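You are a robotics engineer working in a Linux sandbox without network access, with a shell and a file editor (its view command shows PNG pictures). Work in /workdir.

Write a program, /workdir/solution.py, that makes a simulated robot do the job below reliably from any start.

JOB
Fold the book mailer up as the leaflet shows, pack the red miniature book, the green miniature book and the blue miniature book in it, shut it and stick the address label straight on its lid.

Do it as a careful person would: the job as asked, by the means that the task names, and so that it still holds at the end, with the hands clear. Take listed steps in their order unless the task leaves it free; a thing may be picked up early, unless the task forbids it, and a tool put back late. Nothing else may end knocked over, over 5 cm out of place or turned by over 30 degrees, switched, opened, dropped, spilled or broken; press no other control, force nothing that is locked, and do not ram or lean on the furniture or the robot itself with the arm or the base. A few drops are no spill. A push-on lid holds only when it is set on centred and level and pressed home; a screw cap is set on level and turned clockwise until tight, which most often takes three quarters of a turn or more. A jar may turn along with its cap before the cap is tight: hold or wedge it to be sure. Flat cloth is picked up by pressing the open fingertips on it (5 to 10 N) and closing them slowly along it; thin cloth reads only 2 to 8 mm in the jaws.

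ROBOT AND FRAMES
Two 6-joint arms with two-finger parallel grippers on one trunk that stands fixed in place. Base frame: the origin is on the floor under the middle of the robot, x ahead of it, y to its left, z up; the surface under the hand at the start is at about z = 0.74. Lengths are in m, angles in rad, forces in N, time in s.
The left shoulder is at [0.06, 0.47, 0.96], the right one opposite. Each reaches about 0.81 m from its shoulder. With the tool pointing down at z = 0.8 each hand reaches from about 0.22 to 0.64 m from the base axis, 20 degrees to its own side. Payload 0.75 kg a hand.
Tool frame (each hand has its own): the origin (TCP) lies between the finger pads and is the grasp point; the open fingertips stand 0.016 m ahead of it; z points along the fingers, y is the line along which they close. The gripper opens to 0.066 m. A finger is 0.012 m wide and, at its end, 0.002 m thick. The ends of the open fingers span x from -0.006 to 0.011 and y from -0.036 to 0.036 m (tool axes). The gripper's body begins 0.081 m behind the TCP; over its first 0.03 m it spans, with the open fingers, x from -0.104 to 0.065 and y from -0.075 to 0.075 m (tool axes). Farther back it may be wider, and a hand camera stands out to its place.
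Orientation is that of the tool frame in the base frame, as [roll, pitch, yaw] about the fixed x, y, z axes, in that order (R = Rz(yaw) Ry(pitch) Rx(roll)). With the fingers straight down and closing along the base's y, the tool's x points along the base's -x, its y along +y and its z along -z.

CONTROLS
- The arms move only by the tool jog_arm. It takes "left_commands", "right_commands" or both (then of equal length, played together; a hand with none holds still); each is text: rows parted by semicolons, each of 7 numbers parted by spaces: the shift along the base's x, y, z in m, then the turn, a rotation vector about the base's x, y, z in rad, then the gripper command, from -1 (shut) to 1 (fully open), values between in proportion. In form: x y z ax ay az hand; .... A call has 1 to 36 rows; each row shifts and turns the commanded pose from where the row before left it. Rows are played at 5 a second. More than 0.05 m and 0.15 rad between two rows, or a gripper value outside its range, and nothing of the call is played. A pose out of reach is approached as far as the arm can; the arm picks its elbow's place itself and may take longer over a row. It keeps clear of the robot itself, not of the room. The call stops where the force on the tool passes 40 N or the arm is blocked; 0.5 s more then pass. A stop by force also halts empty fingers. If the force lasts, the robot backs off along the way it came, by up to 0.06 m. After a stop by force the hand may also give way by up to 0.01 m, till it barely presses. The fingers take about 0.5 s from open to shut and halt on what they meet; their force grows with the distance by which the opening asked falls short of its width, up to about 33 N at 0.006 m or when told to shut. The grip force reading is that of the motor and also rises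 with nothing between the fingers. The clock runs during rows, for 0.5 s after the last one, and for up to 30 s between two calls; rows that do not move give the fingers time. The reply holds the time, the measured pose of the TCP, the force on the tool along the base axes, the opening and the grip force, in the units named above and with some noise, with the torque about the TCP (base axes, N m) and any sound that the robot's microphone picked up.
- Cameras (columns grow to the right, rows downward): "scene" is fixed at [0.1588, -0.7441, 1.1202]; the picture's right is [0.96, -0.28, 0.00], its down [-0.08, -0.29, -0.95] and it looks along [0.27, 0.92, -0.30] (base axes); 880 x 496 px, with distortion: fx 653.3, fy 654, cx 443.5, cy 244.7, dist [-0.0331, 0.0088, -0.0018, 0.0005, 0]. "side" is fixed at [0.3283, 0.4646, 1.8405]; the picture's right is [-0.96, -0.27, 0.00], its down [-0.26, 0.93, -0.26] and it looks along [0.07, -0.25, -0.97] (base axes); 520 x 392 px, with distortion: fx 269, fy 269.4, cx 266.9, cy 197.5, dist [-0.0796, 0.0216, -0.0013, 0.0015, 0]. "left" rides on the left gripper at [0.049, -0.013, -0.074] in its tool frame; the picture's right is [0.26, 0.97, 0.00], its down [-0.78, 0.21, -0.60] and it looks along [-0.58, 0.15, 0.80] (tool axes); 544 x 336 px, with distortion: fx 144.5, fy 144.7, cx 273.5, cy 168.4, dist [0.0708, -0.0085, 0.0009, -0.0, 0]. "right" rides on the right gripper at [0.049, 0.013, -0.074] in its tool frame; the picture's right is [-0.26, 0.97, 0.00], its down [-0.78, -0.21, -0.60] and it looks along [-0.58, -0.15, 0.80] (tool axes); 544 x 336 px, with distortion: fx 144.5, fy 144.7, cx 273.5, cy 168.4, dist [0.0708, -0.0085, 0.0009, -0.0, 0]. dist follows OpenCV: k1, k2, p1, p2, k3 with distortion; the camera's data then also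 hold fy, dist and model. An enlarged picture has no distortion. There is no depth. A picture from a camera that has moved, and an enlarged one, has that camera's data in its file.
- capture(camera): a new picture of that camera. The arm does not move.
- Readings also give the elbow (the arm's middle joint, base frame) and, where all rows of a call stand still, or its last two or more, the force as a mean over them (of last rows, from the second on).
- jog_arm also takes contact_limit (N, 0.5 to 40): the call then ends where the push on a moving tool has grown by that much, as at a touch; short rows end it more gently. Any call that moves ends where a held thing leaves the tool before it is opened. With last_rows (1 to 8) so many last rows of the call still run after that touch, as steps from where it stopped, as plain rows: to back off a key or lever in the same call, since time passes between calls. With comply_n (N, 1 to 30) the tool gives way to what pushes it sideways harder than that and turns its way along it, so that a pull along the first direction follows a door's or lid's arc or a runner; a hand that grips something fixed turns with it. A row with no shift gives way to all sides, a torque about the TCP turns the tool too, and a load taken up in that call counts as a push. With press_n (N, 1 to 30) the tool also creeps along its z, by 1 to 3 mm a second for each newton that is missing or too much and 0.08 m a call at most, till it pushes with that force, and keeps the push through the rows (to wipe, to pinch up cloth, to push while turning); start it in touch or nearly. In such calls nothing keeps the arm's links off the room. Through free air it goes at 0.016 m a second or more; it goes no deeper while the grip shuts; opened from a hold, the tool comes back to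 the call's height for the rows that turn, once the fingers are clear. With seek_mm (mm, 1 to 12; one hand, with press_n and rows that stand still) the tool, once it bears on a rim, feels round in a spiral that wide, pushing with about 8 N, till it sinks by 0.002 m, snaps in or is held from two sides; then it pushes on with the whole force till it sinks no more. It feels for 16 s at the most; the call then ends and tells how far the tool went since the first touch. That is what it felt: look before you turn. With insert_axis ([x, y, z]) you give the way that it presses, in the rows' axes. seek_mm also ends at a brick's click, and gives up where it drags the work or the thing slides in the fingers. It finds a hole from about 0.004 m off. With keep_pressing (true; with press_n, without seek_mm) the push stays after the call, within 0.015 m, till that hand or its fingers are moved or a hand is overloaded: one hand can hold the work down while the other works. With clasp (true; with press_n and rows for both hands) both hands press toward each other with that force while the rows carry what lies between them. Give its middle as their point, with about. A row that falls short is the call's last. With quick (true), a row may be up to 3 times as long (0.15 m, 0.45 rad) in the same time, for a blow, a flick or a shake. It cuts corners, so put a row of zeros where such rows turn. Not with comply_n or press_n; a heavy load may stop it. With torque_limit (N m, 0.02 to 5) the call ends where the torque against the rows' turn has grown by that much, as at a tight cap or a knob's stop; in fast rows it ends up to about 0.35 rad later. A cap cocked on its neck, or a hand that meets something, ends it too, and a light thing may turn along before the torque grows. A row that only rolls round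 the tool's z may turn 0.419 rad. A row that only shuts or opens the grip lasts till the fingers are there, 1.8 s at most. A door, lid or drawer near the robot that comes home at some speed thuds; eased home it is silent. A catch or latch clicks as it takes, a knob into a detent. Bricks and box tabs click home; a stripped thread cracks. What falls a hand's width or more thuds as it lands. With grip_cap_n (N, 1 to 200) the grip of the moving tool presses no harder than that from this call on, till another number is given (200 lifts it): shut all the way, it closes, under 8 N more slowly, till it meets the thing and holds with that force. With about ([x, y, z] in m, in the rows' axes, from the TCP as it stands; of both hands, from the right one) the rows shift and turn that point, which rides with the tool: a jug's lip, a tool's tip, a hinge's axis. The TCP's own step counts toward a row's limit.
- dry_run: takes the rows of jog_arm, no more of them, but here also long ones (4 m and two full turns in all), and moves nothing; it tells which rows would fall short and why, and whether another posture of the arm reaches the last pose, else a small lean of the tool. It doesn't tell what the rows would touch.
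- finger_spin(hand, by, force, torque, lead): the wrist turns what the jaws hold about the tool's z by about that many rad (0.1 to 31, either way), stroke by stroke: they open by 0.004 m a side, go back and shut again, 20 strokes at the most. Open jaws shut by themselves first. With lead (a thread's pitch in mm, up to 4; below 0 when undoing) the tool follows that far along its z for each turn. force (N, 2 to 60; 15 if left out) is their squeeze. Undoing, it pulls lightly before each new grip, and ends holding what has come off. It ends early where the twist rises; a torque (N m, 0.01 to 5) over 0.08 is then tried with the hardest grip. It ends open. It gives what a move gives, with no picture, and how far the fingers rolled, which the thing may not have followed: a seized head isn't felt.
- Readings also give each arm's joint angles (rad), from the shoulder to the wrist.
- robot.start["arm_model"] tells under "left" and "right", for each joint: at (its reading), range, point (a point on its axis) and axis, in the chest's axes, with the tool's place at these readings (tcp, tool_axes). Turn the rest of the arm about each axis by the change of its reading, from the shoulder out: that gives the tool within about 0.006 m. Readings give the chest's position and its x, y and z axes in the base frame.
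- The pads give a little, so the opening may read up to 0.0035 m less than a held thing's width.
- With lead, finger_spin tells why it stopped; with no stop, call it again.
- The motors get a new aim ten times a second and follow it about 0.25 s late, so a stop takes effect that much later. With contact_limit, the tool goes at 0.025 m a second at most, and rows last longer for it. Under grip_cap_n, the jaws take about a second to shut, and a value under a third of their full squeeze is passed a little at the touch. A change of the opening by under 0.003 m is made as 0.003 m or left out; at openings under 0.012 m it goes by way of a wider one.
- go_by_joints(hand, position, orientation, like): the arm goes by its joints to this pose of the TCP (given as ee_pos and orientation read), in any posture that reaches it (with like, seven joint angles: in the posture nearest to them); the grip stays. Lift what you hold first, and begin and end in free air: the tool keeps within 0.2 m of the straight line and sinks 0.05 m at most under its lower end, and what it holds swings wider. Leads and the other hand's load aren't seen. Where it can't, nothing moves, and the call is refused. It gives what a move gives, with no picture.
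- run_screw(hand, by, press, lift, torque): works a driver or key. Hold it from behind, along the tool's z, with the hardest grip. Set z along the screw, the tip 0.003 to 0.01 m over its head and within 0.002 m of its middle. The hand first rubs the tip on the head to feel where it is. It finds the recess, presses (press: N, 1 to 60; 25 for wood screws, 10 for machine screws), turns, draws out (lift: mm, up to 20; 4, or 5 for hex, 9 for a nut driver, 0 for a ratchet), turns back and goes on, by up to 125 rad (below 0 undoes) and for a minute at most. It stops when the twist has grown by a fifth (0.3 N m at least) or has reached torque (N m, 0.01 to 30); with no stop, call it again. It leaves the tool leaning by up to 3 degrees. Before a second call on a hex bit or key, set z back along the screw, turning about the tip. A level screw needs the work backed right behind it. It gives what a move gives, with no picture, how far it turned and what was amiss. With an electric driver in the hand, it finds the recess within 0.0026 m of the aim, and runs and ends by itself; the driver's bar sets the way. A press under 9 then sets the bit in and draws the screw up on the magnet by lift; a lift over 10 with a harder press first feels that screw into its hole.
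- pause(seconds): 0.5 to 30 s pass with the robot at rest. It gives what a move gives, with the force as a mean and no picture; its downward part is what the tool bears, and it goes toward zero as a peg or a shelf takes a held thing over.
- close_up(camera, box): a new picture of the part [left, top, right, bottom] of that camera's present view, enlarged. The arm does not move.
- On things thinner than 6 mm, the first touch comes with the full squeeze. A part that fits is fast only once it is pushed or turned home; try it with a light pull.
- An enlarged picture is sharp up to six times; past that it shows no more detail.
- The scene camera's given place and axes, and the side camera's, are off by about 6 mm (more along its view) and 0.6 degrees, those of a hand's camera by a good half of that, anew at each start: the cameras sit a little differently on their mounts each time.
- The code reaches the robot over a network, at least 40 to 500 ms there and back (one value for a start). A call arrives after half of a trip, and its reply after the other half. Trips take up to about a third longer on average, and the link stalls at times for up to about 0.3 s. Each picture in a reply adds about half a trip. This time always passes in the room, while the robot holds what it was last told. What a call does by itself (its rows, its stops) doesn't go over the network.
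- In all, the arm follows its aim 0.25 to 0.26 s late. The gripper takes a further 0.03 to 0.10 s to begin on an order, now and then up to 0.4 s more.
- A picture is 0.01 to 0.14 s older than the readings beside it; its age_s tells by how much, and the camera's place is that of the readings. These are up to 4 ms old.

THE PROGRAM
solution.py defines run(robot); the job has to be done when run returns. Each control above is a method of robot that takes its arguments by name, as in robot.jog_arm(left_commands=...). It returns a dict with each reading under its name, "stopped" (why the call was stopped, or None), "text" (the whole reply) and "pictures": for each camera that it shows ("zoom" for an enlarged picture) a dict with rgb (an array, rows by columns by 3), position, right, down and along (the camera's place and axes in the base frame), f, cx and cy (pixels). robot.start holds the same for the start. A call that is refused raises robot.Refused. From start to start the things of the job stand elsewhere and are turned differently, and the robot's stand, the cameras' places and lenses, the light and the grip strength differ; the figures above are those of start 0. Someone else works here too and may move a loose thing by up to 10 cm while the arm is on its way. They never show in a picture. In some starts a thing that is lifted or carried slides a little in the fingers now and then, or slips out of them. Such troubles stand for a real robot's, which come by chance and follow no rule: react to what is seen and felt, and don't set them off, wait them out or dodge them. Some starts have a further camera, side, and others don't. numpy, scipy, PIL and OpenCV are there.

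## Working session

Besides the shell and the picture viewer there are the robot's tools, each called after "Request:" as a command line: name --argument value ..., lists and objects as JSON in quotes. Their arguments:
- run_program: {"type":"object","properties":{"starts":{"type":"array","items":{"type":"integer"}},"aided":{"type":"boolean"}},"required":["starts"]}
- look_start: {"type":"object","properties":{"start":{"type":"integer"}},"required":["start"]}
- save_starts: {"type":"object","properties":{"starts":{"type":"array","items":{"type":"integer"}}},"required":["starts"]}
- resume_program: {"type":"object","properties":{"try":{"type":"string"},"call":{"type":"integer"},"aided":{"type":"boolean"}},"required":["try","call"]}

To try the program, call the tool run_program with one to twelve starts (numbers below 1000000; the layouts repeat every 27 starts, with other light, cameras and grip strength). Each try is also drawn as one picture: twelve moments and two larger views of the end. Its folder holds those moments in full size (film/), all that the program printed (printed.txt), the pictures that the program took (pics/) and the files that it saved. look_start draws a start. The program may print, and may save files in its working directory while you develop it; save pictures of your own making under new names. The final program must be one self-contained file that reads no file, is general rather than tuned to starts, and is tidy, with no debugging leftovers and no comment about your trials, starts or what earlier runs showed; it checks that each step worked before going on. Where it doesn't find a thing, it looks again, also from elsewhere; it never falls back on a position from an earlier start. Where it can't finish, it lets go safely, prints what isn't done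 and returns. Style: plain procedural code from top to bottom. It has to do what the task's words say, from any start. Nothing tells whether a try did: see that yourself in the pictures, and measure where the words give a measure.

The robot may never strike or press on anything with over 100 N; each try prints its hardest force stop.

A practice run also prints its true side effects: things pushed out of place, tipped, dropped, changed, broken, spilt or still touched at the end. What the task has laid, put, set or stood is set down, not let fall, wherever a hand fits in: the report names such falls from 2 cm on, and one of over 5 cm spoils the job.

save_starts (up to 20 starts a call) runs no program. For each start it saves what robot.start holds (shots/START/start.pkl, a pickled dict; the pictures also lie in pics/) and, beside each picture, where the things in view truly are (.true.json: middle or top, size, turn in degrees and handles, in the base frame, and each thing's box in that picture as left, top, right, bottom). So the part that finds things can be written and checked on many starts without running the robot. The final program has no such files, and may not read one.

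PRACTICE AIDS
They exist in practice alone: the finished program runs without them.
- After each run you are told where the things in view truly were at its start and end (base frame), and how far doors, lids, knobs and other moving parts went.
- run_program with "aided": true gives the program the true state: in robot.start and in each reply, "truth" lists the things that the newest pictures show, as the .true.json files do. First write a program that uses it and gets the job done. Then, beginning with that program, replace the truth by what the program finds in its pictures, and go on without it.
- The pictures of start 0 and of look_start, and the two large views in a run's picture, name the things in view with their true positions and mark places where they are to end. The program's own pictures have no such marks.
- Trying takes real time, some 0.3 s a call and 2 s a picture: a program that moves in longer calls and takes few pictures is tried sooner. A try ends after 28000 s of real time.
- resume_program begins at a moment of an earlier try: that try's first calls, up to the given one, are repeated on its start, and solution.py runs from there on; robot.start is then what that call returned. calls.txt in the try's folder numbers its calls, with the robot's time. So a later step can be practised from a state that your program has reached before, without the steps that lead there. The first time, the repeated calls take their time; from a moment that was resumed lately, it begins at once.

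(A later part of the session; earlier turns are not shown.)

Request:
resume_program --try "runs/071_start15" --call 397 --aided true

```text
start 15: the program ran to its end; ended at 872 s after 35 calls; force stops 0; side effects: none; picture: runs/072_start15/film.png
truly, at the start (base frame, m): book mailer middle [0.338, 0.037, 0.741], turned -91.0 degrees; miniature book middle [0.586, 0.341, 0.76], turned 4.0 degrees; book mailer inside top [0.342, 0.036, 0.743], turned -91.0 degrees; miniature book middle [0.572, 0.448, 0.76], turned 7.0 degrees; miniature book middle [0.559, 0.555, 0.76], turned 10.0 degrees; address label middle [0.358, -0.263, 0.815], turned -94.0 degrees; book mailer back wall middle [0.422, 0.036, 0.741], turned to -0.0 degrees (shut 90.0, open 0.0); book mailer right outer wall middle [0.337, -0.098, 0.741], turned to -0.0 degrees (shut 90.0, open 0.0); book mailer front wall middle [0.256, 0.037, 0.741], turned to 0.0 degrees (shut 90.0, open 0.0); book mailer right back ear middle [0.419, -0.087, 0.741], turned to 0.0 degrees (shut 90.0, open 0.0); book mailer right front ear middle [0.256, -0.085, 0.741], turned to -0.0 degrees (shut 90.0, open 0.0); book mailer right wall top middle [0.337, -0.133, 0.741], turned to -0.0 degrees (shut 90.0, open 0.0); book mailer lid middle [0.503, 0.035, 0.741], turned to -0.0 degrees (shut 90.0, open 0.0); book mailer right inner wall middle [0.336, -0.167, 0.741], turned to -0.0 degrees (shut 90.0, open 0.0); book mailer right lid wing middle [0.502, -0.08, 0.741], turned to 0.0 degrees (shut 90.0, open 0.0); book mailer left outer wall middle [0.34, 0.172, 0.741], turned to -0.0 degrees (shut 90.0, open 0.0)
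truly, at the end (base frame, m): book mailer middle [0.383, 0.077, 0.741], turned -89.0 degrees; miniature book middle [0.391, 0.02, 0.751], turned 94.0 degrees; book mailer inside top [0.387, 0.078, 0.743], turned -89.0 degrees; miniature book middle [0.389, 0.134, 0.751], turned 83.0 degrees; miniature book middle [0.38, 0.073, 0.751], turned 94.0 degrees; address label middle [0.358, -0.263, 0.815], turned -94.0 degrees; book mailer right wall top middle [0.385, -0.023, 0.804], turned to 93.9 degrees (shut 90.0, open 0.0); book mailer lid middle [0.384, 0.077, 0.802], turned to 91.4 degrees (shut 90.0, open 0.0); book mailer right lid wing middle [0.386, -0.015, 0.779], turned to 89.1 degrees (shut 90.0, open 0.0); book mailer right outer wall middle [0.385, -0.026, 0.773], turned to 89.6 degrees (shut 90.0, open 0.0); book mailer right inner wall middle [0.385, -0.019, 0.773], turned to 85.4 degrees (shut 90.0, open 0.0); book mailer front wall middle [0.331, 0.076, 0.773], turned to 89.2 degrees (shut 90.0, open 0.0); book mailer tuck flap middle [0.334, 0.077, 0.772], turned to 88.2 degrees (shut 90.0, open 0.0); book mailer right front ear middle [0.356, -0.023, 0.772], turned to 90.0 degrees (shut 90.0, open 0.0); book mailer left wall top middle [0.381, 0.178, 0.805], turned to 89.9 degrees (shut 90.0, open 0.0); book mailer left lid wing middle [0.383, 0.17, 0.779], turned to 89.1 degrees (shut 90.0, open 0.0)
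truly, parts that move: book mailer back wall turns from 90 (shut) to 0 (open) degrees: -0 at the start, -0 to 91.2 on the way, 91.2 at the end; book mailer right outer wall turns from 90 (shut) to 0 (open) degrees: -0 at the start, -0 to 90.4 on the way, 89.6 at the end; book mailer front wall turns from 90 (shut) to 0 (open) degrees: 0 at the start, 0 to 90.7 on the way, 89.2 at the end; book mailer right back ear turns from 90 (shut) to 0 (open) degrees: 0 at the start, 0 to 0 on the way, 0 at the end; book mailer right front ear turns from 90 (shut) to 0 (open) degrees: -0 at the start, -0 to 90.9 on the way, 90 at the end; book mailer right wall top turns from 90 (shut) to 0 (open) degrees: -0 at the start, -0 to 94.5 on the way, 93.9 at the end; book mailer lid turns from 90 (shut) to 0 (open) degrees: -0 at the start, -5.5 to 91.4 on the way, 91.4 at the end; book mailer right inner wall turns from 90 (shut) to 0 (open) degrees: -0 at the start, -0 to 85.4 on the way, 85.4 at the end
   tight route left -0.8582669759391454 [24.2 25.3]
  set B=90 F=90 LBE=90 LFE=90 LI=89 LO=90 LT=90 LW=89 RBE=91 RFE=91 RI=85 RO=90 RT=94 RW=89 T=53 | [380.5  77.3 -88. ]
CK tuck call 407 t 833.3
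  down B=90 F=90 LBE=90 LFE=90 LI=89 LO=90 LT=90 LW=89 L=6 RBE=91 RFE=91 RI=85 RO=90 RT=94 RW=89 T=112 | [380.6  77.2 -88. ]
[ 19.4  49.9 147.7]
  pinched B=91 F=89 LBE=90 LFE=90 LI=89 LO=90 LT=90 LW=89 L=5 RBE=91 RFE=91 RI=85 RO=90 RT=94 RW=89 T=118 | [380.6  77.2 -88. ]
30.8 [ 19.3  40.4 146.5]
   (left tool) 416
  45 B=91 F=90 LBE=90 LFE=90 LI=89 LO=90 LT=90 LW=89 L=39 RBE=91 RFE=90 RI=85 RO=90 RT=94 RW=89 T=114 | [380.5  77.2 -88. ]
27.4 [ 18.4   0.2 125.1]
  75 B=90 F=90 LBE=90 LFE=90 LI=89 LO=89 LT=90 LW=89 L=76 RBE=91 RFE=90 RI=85 RO=90 RT=94 RW=89 T=103 | [383.   77.1 -88.9]
40.800000000000004 [ 16.4 -10.9  81.5]
  open B=90 F=89 LBE=90 LFE=90 LI=89 LO=89 LT=90 LW=89 L=70 RBE=91 RFE=90 RI=85 RO=90 RT=94 RW=89 T=103 | [383.1  77.3 -88.8]
43.8 [ 20.2 -10.6  89.4]
  90 B=91 F=89 LBE=90 LFE=90 LI=89 LO=89 LT=90 LW=89 L=81 RBE=91 RFE=90 RI=85 RO=90 RT=94 RW=89 T=98 | [383.2  77.2 -88.9]
  pressed B=92 F=89 LBE=90 LFE=90 LI=89 LO=89 LT=90 LW=89 L=91 RBE=91 RFE=90 RI=85 RO=90 RT=94 RW=89 T=88 | [383.2  77.1 -88.9]
  off B=91 F=89 LBE=90 LFE=90 LI=89 LO=89 LT=90 LW=89 L=91 RBE=91 RFE=90 RI=85 RO=90 RT=94 RW=89 T=88 | [383.1  77.2 -88.9]
  end B=91 F=89 LBE=90 LFE=90 LI=89 LO=89 LT=90 LW=89 L=91 RBE=91 RFE=90 RI=85 RO=90 RT=94 RW=89 T=88 | [383.2  77.3 -88.9] [  6.7   3.2 -11.5]
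CK shut call 432 t 870.9
```

```bash
cd /workdir && ls && wc -l dev/*.py *.py
```

```text
build.py
dev
exp
geo.py
last.sh
lib.py
mock.py
mont.py
pics
runs
shots
solution.py
start0
tmp
    42 dev/a_head.py
   268 dev/b_arm.py
    24 dev/base0.py
   255 dev/c_see.py
   167 dev/d_cal.py
   183 dev/e_fold.py
   168 dev/f_side.py
    74 dev/g_pack.py
    88 dev/h_shut.py
    50 dev/model.py
   103 dev/z_dev.py
     9 build.py
   137 geo.py
     5 lib.py
    43 mock.py
    11 mont.py
  1357 solution.py
  2984 total
```

```bash
cd /workdir && cat dev/a_head.py dev/b_arm.py
```

```text
import re

import numpy as np
import cv2
from scipy.ndimage import map_coordinates
from scipy.optimize import least_squares
from scipy.spatial import cKDTree
from scipy.spatial.transform import Rotation

MM = 0.001
TABLE = 0.74
HANDS = ('left', 'right')
SIDE = {'left': -1, 'right': 1}
OTHER = {'left': 'right', 'right': 'left'}
UP = np.array([0.0, 0.0, 1.0])


class Trouble(Exception):
    """A step that could not be completed."""


def turn(vector):
    """Rotation matrix of a rotation vector."""
    return cv2.Rodrigues(np.array(vector, float))[0]


def turn_of(matrix):
    return Rotation.from_matrix(matrix).as_rotvec()


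def about_z(angle):
    return turn([0, 0, angle])


def unit(v):
    v = np.asarray(v, float)
    return v / np.linalg.norm(v, axis=-1, keepdims=True)


def cross(a, b):
    return a[..., [1, 2, 0]] * b[..., [2, 0, 1]] - a[..., [2, 0, 1]] * b[..., [1, 2, 0]]


# ---------------------------------------------------------------- arms

JOINTS = [0, 1, 3, 4, 5, 6]
TIP = np.array([0.0035, 0.0, 0.017])
OPEN = 0.066
FRICTION = np.radians([0.22, 0.75, 0.5, 0.2, 0.25, 0.2])
SAG = np.radians([0.0, 0.125, 0.06, 0.2, 0.2, 0.0])
STIFFNESS = np.array([72.0, 235.0, 275.0, 45.0, 108.0, 10.0])
PIVOT = np.array([0.35, 0.0, TABLE])
FREE = np.zeros(3)
S = {}


def chain(hand, q):
    """Tool pose, joint points and joint axes that the motors' angles q stand for."""
    m = S['model'][hand]
    R, t, points, axes = np.eye(3), np.zeros(3), [], []
    for a, p, dq in zip(m['axis'], m['point'], q - m['at']):
        axes.append(R @ a)
        points.append(R @ p + t)
        r = turn(a * dq)
        t, R = t + R @ (p - r @ p), R @ r
    return R @ m['tcp'] + t, R @ m['tool'], np.array(points), np.array(axes)


def solve(hand, p, R, q):
    """Motor angles near q for a read pose; None where it is out of reach."""
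    q = q.copy()
    for _ in range(60):
        P, Q, points, axes = chain(hand, q)
        e = np.r_[p - P, 0.2 * turn_of(R @ Q.T)]
        if np.abs(e).max() < 2e-6:
            return q
        J = np.c_[cross(axes, P - points), 0.2 * axes].T
        dq = np.linalg.solve(J.T @ J + 1e-7 * np.eye(6), J.T @ e)
        q += dq * min(1.0, 0.3 / np.abs(dq).max())
    return None


def true_pose(hand, q, cal=None):
    """Tool pose at the motor angles q, corrected by the calibration."""
    cal = S['cal'][hand] if cal is None else cal
    p, R = chain(hand, q + cal[:6])[:2]
    B = turn(cal[9:12])
    return B @ (p - PIVOT) + PIVOT + cal[6:9], B @ R


def true_solve(hand, p, R, q):
    cal = S['cal'][hand]
    B = turn(cal[9:12])
    q = solve(hand, B.T @ (p - PIVOT - cal[6:9]) + PIVOT, B.T @ R, q + cal[:6])
    if q is None:
        return None
    q -= cal[:6]
    low, high = S['model'][hand]['range'].T
    return q if np.all((q > low + 0.03) & (q < high - 0.03)) else None


def weight_torque(hand, q):
    p, R, points, axes = chain(hand, q)
    masses = [(0.8, (points[1] + points[2]) / 2, 1), (0.85, points[3], 2), (0.25, points[4], 3),
              (0.7, p - 0.11 * R[:, 2] - 0.015 * R[:, 0], 5)]
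    torque = np.zeros(6)
    for mass, centre, last in masses:
        torque[:last + 1] += (cross(centre - points, -9.8 * mass * UP) * axes).sum(1)[:last + 1]
    return torque


def take_readings(reply):
    S['reply'] = reply
    for hand in HANDS:
        p = np.array(reply[hand + '_ee_pos'])
        R = Rotation.from_euler('xyz', reply[hand + '_orientation']).as_matrix()
        q = np.array(reply[hand + '_joint angles'])[JOINTS]
        fine = solve(hand, p, R, q)
        S['q'][hand] = fine if fine is not None and np.abs(fine - q).max() < 0.01 else q
        S['read'][hand] = (p, R)


def start_arms(robot):
    start = robot.start
    S.update(robot=robot, model={}, q={}, read={}, aim={}, command={}, way={}, trim={}, cal={}, grip={}, push={}, reset=set(), unsure=set(),
             load={hand: np.zeros((0, 4)) for hand in HANDS}, things={}, folds={})
    for hand in HANDS:
        m = start['arm_model'][hand]
        U, _, V = np.linalg.svd(np.array(m['tool_axes']).T)
        chest = np.array(start['chest position']).round(3)
        S['model'][hand] = dict(axis=unit(np.array(m['axis'])[JOINTS]), point=np.array(m['point'])[JOINTS] + chest,
                                at=np.array(m['at'])[JOINTS], range=np.array(m['range'])[JOINTS],
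                                tcp=np.array(m['tcp']) + chest, tool=U @ V)
        S['cal'][hand] = np.zeros(18)
        S['way'][hand] = np.zeros(6)
        S['trim'][hand] = np.zeros((2, 6))
        S['grip'][hand] = OPEN
        S['push'][hand] = FREE
    take_readings(start)


def jump(hand, q):
    """Go to the motor angles q by the joints, through free air."""
    p, R = chain(hand, q)[:2]
    like = np.zeros(7)
    like[JOINTS] = q
    take_readings(S['robot'].go_by_joints(hand=hand, position=p.tolist(), like=like.tolist(),
                                          orientation=Rotation.from_matrix(R).as_euler('xyz').tolist()))
    S['command'][hand], S['aim'][hand] = (p, R), q.copy()
    S['way'][hand] = np.zeros(6)


def levers(hand, q):
    """Joint torques for each newton that the fingertips push with, along the base's axes."""
    p, R, points, axes = chain(hand, q)
    return cross(axes, p + R @ TIP - points)


def lead(hand, q, way, push):
    """How far the command has to lead the angles q against weight and friction, and to push."""
    trim = S['trim'][hand]
    return (-SAG * weight_torque(hand, q) + way * FRICTION + (trim[1] * (1 + way) + trim[0] * (1 - way)) / 2
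            + levers(hand, q) @ push / STIFFNESS)


def felt(hand):
    """The push of the fingertips, reckoned from how far the joints lag behind their command."""
    q = S['q'][hand]
    command = solve(hand, *S['command'][hand], q)
    torque = (command - q - lead(hand, q, S['way'][hand], np.zeros(3))) * STIFFNESS
    noise = STIFFNESS * FRICTION
    return np.linalg.lstsq(levers(hand, q) / noise[:, None], torque / noise, rcond=None)[0]


def row_text(hand, q, gap, push):
    """One row of a jog, from where the command stands to the motor angles q."""
    S['way'][hand] = np.clip(S['way'][hand] + (q - S['aim'][hand]) / np.radians(0.08), -1, 1)
    p, R = chain(hand, q + lead(hand, q, S['way'][hand], push))[:2]
    p0, R0 = S['command'][hand]
    shift, spin = p - p0, turn_of(R @ R0.T)
    part = 1 / max(1.0, np.linalg.norm(shift) / 0.049, np.linalg.norm(spin) / 0.149)
    shift, spin = (shift * part).round(6), (spin * part).round(6)
    S['command'][hand], S['aim'][hand] = (p0 + shift, turn(spin) @ R0), q
    S['grip'][hand], S['push'][hand] = gap, push
    return ' '.join('%.6f' % x for x in [*shift, *spin, 2 * gap / OPEN - 1])


def play(tracks, **options):
    """Play rows of (motor angles, opening, push) for one hand or both; returns why it stopped, or None."""
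    count, first = max(len(rows) for rows in tracks.values()), 0
    while first < count:
        part = range(first, min(count, first + 36))
        playing = dict(tracks)
        for hand in S['reset'] if not options else ():
            playing.setdefault(hand, [(S['aim'][hand], S['grip'][hand], S['push'][hand])])
        reply = S['robot'].jog_arm(**{hand + '_commands': ';'.join(row_text(hand, *rows[min(k, len(rows) - 1)]) for k in part)
                                      for hand, rows in playing.items()}, **options)
        take_readings(reply)
        S['reset'] -= set(playing)
        short = [hand for hand in playing if hand + ' hand out of reach' in reply['text']]
        why = reply['stopped'] or (short and 'the %s hand falls short' % short[0]) or None
        for hand in (HANDS if reply['stopped'] else short):
            S['command'][hand] = S['read'][hand]
            S['unsure'].add(hand)
            if hand in tracks or hand in short:
                S['aim'][hand], S['way'][hand], S['push'][hand] = S['q'][hand].copy(), np.zeros(6), FREE
            else:
                S['reset'].add(hand)
        if why and 'left the tool' in why:
            first += int(re.search(r'row (\d+)', why).group(1))
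            first -= first == count and len(part) > 1
        elif why:
            print('stopped:', why)
            return why
        else:
            first += 36
    return None


def recover(hand):
    """In free air after a stop: give the arm a command that is known exactly."""
    if hand in S['unsure']:
        q = S['q'][hand].copy()
        try:
            jump(hand, q + lead(hand, q, np.zeros(6), FREE))
        except S['robot'].Refused as refusal:
            print('   refused', refusal)
            return
        S['aim'][hand], S['push'][hand] = q, FREE
        S['unsure'].discard(hand)


def settle(hands, within=0.7 * MM, tries=3):
    """In free air: correct the commands until the hands stand where they were sent."""
    for attempt in range(tries + 1):
        late = {}
        for hand in hands:
            aim, q = S['aim'][hand], S['q'][hand]
            miss = aim - q
            for j in np.flatnonzero(np.abs(S['way'][hand]) > 0.99):
                S['trim'][hand][int(S['way'][hand][j] > 0), j] += np.clip(0.7 * miss[j], -0.006, 0.006)
            if np.linalg.norm(chain(hand, aim)[0] - chain(hand, q)[0]) > within and attempt < tries:
                S['way'][hand] = np.where(np.abs(miss) > np.radians(0.06), np.sign(miss), S['way'][hand])
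                late[hand] = [(aim, S['grip'][hand], FREE)] * 2
        if not late or play(late):
            return


def glide(hand, poses, speed=0.04, spin=0.5):
    """Rows that lead in straight lines through true tool poses (place, axes, opening, push), at speed m/s."""
    q = S['aim'][hand]
    p0, R0 = true_pose(hand, q)
    gap0, push0 = S['grip'][hand], S['push'][hand]
    rows = []
    for p, R, gap, push in poses:
        swing = turn_of(R @ R0.T)
        n = max(1, int(np.ceil(5 * max(np.linalg.norm(p - p0) / speed, np.linalg.norm(swing) / spin,
                                       np.linalg.norm(push - push0) / 30) - 0.01)))
        for f in np.arange(1, n + 1) / n:
            q = true_solve(hand, p0 + f * (p - p0), turn(f * swing) @ R0, q)
            if q is None:
                raise Trouble('the %s hand cannot reach %s' % (hand, np.round(p, 3)))
            rows.append((q, gap0 + f * (gap - gap0), push0 + f * (push - push0)))
        p0, R0, gap0, push0 = p, R, gap, push
    return rows


def posture(hand, p, R):
    """Motor angles for a true tool pose, with the wrist bent downward."""
    shoulder = S['model'][hand]['point'][1]
    wrist = p - 0.2 * R[:, 2] - shoulder
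    best = None
    for roll in (0.0, 1.3, -1.3):
        for twist in (0.0, 2.0, -2.0):
            seed = np.array([np.arctan2(wrist[1], wrist[0]) * SIDE[hand], 0.3, 1.4, roll, 1.0, twist])
            q = true_solve(hand, p, R, seed)
            if q is not None and q[4] > 0 and (best is None or abs(q[3]) < abs(best[3]) - 0.01):
                best = q
        if best is not None:
            return best
    raise Trouble('the %s hand cannot reach %s' % (hand, np.round(p, 3)))


def swing(hand, q0, q1, gap):
    """Rows through free air: the tool goes straight while the wrist's joints turn evenly."""
    p0, p = true_pose(hand, q0)[0], true_pose(hand, q1)[0]
    fine = []
    for f in np.linspace(0, 1, 25):
        q = q0 + f * (q1 - q0)
        for _ in range(3):
            P, _, points, axes = chain(hand, q)
            J = cross(axes, P - points)[:3].T
            e = p0 + f * (p - p0) - true_pose(hand, q)[0]
            q[:3] += np.linalg.solve(J.T @ J + 1e-4 * np.eye(3), J.T @ e)
        fine.append(q)
    fine = np.array(fine)
    poses = [chain(hand, q)[:2] for q in fine]
    cost = [max(np.linalg.norm(b[0] - a[0]) / 0.03, np.linalg.norm(turn_of(b[1] @ a[1].T)) / 0.125, np.abs(dq).max() / 0.2)
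            for a, b, dq in zip(poses, poses[1:], np.diff(fine, axis=0))]
    run = np.r_[0, np.cumsum(cost)] + np.arange(25) * 1e-6
    n = int(np.ceil(run[-1]))
    marks = np.r_[np.arange(1, n) / n, 1 - 0.4 / n, 1 - 0.1 / n, 1] * run[-1]
    return [(np.array([np.interp(m, run, fine[:, j]) for j in range(6)]), gap, FREE) for m in marks]


def pointing(azimuth, lean, roll=0.0):
    """Tool axes: fingers down, leaning toward the azimuth, rolled about themselves (degrees)."""
    a, l, r = np.radians([azimuth, lean, roll])
    return about_z(a) @ turn([0, -l, 0]) @ np.diag([-1.0, 1.0, -1.0]) @ about_z(r)
```

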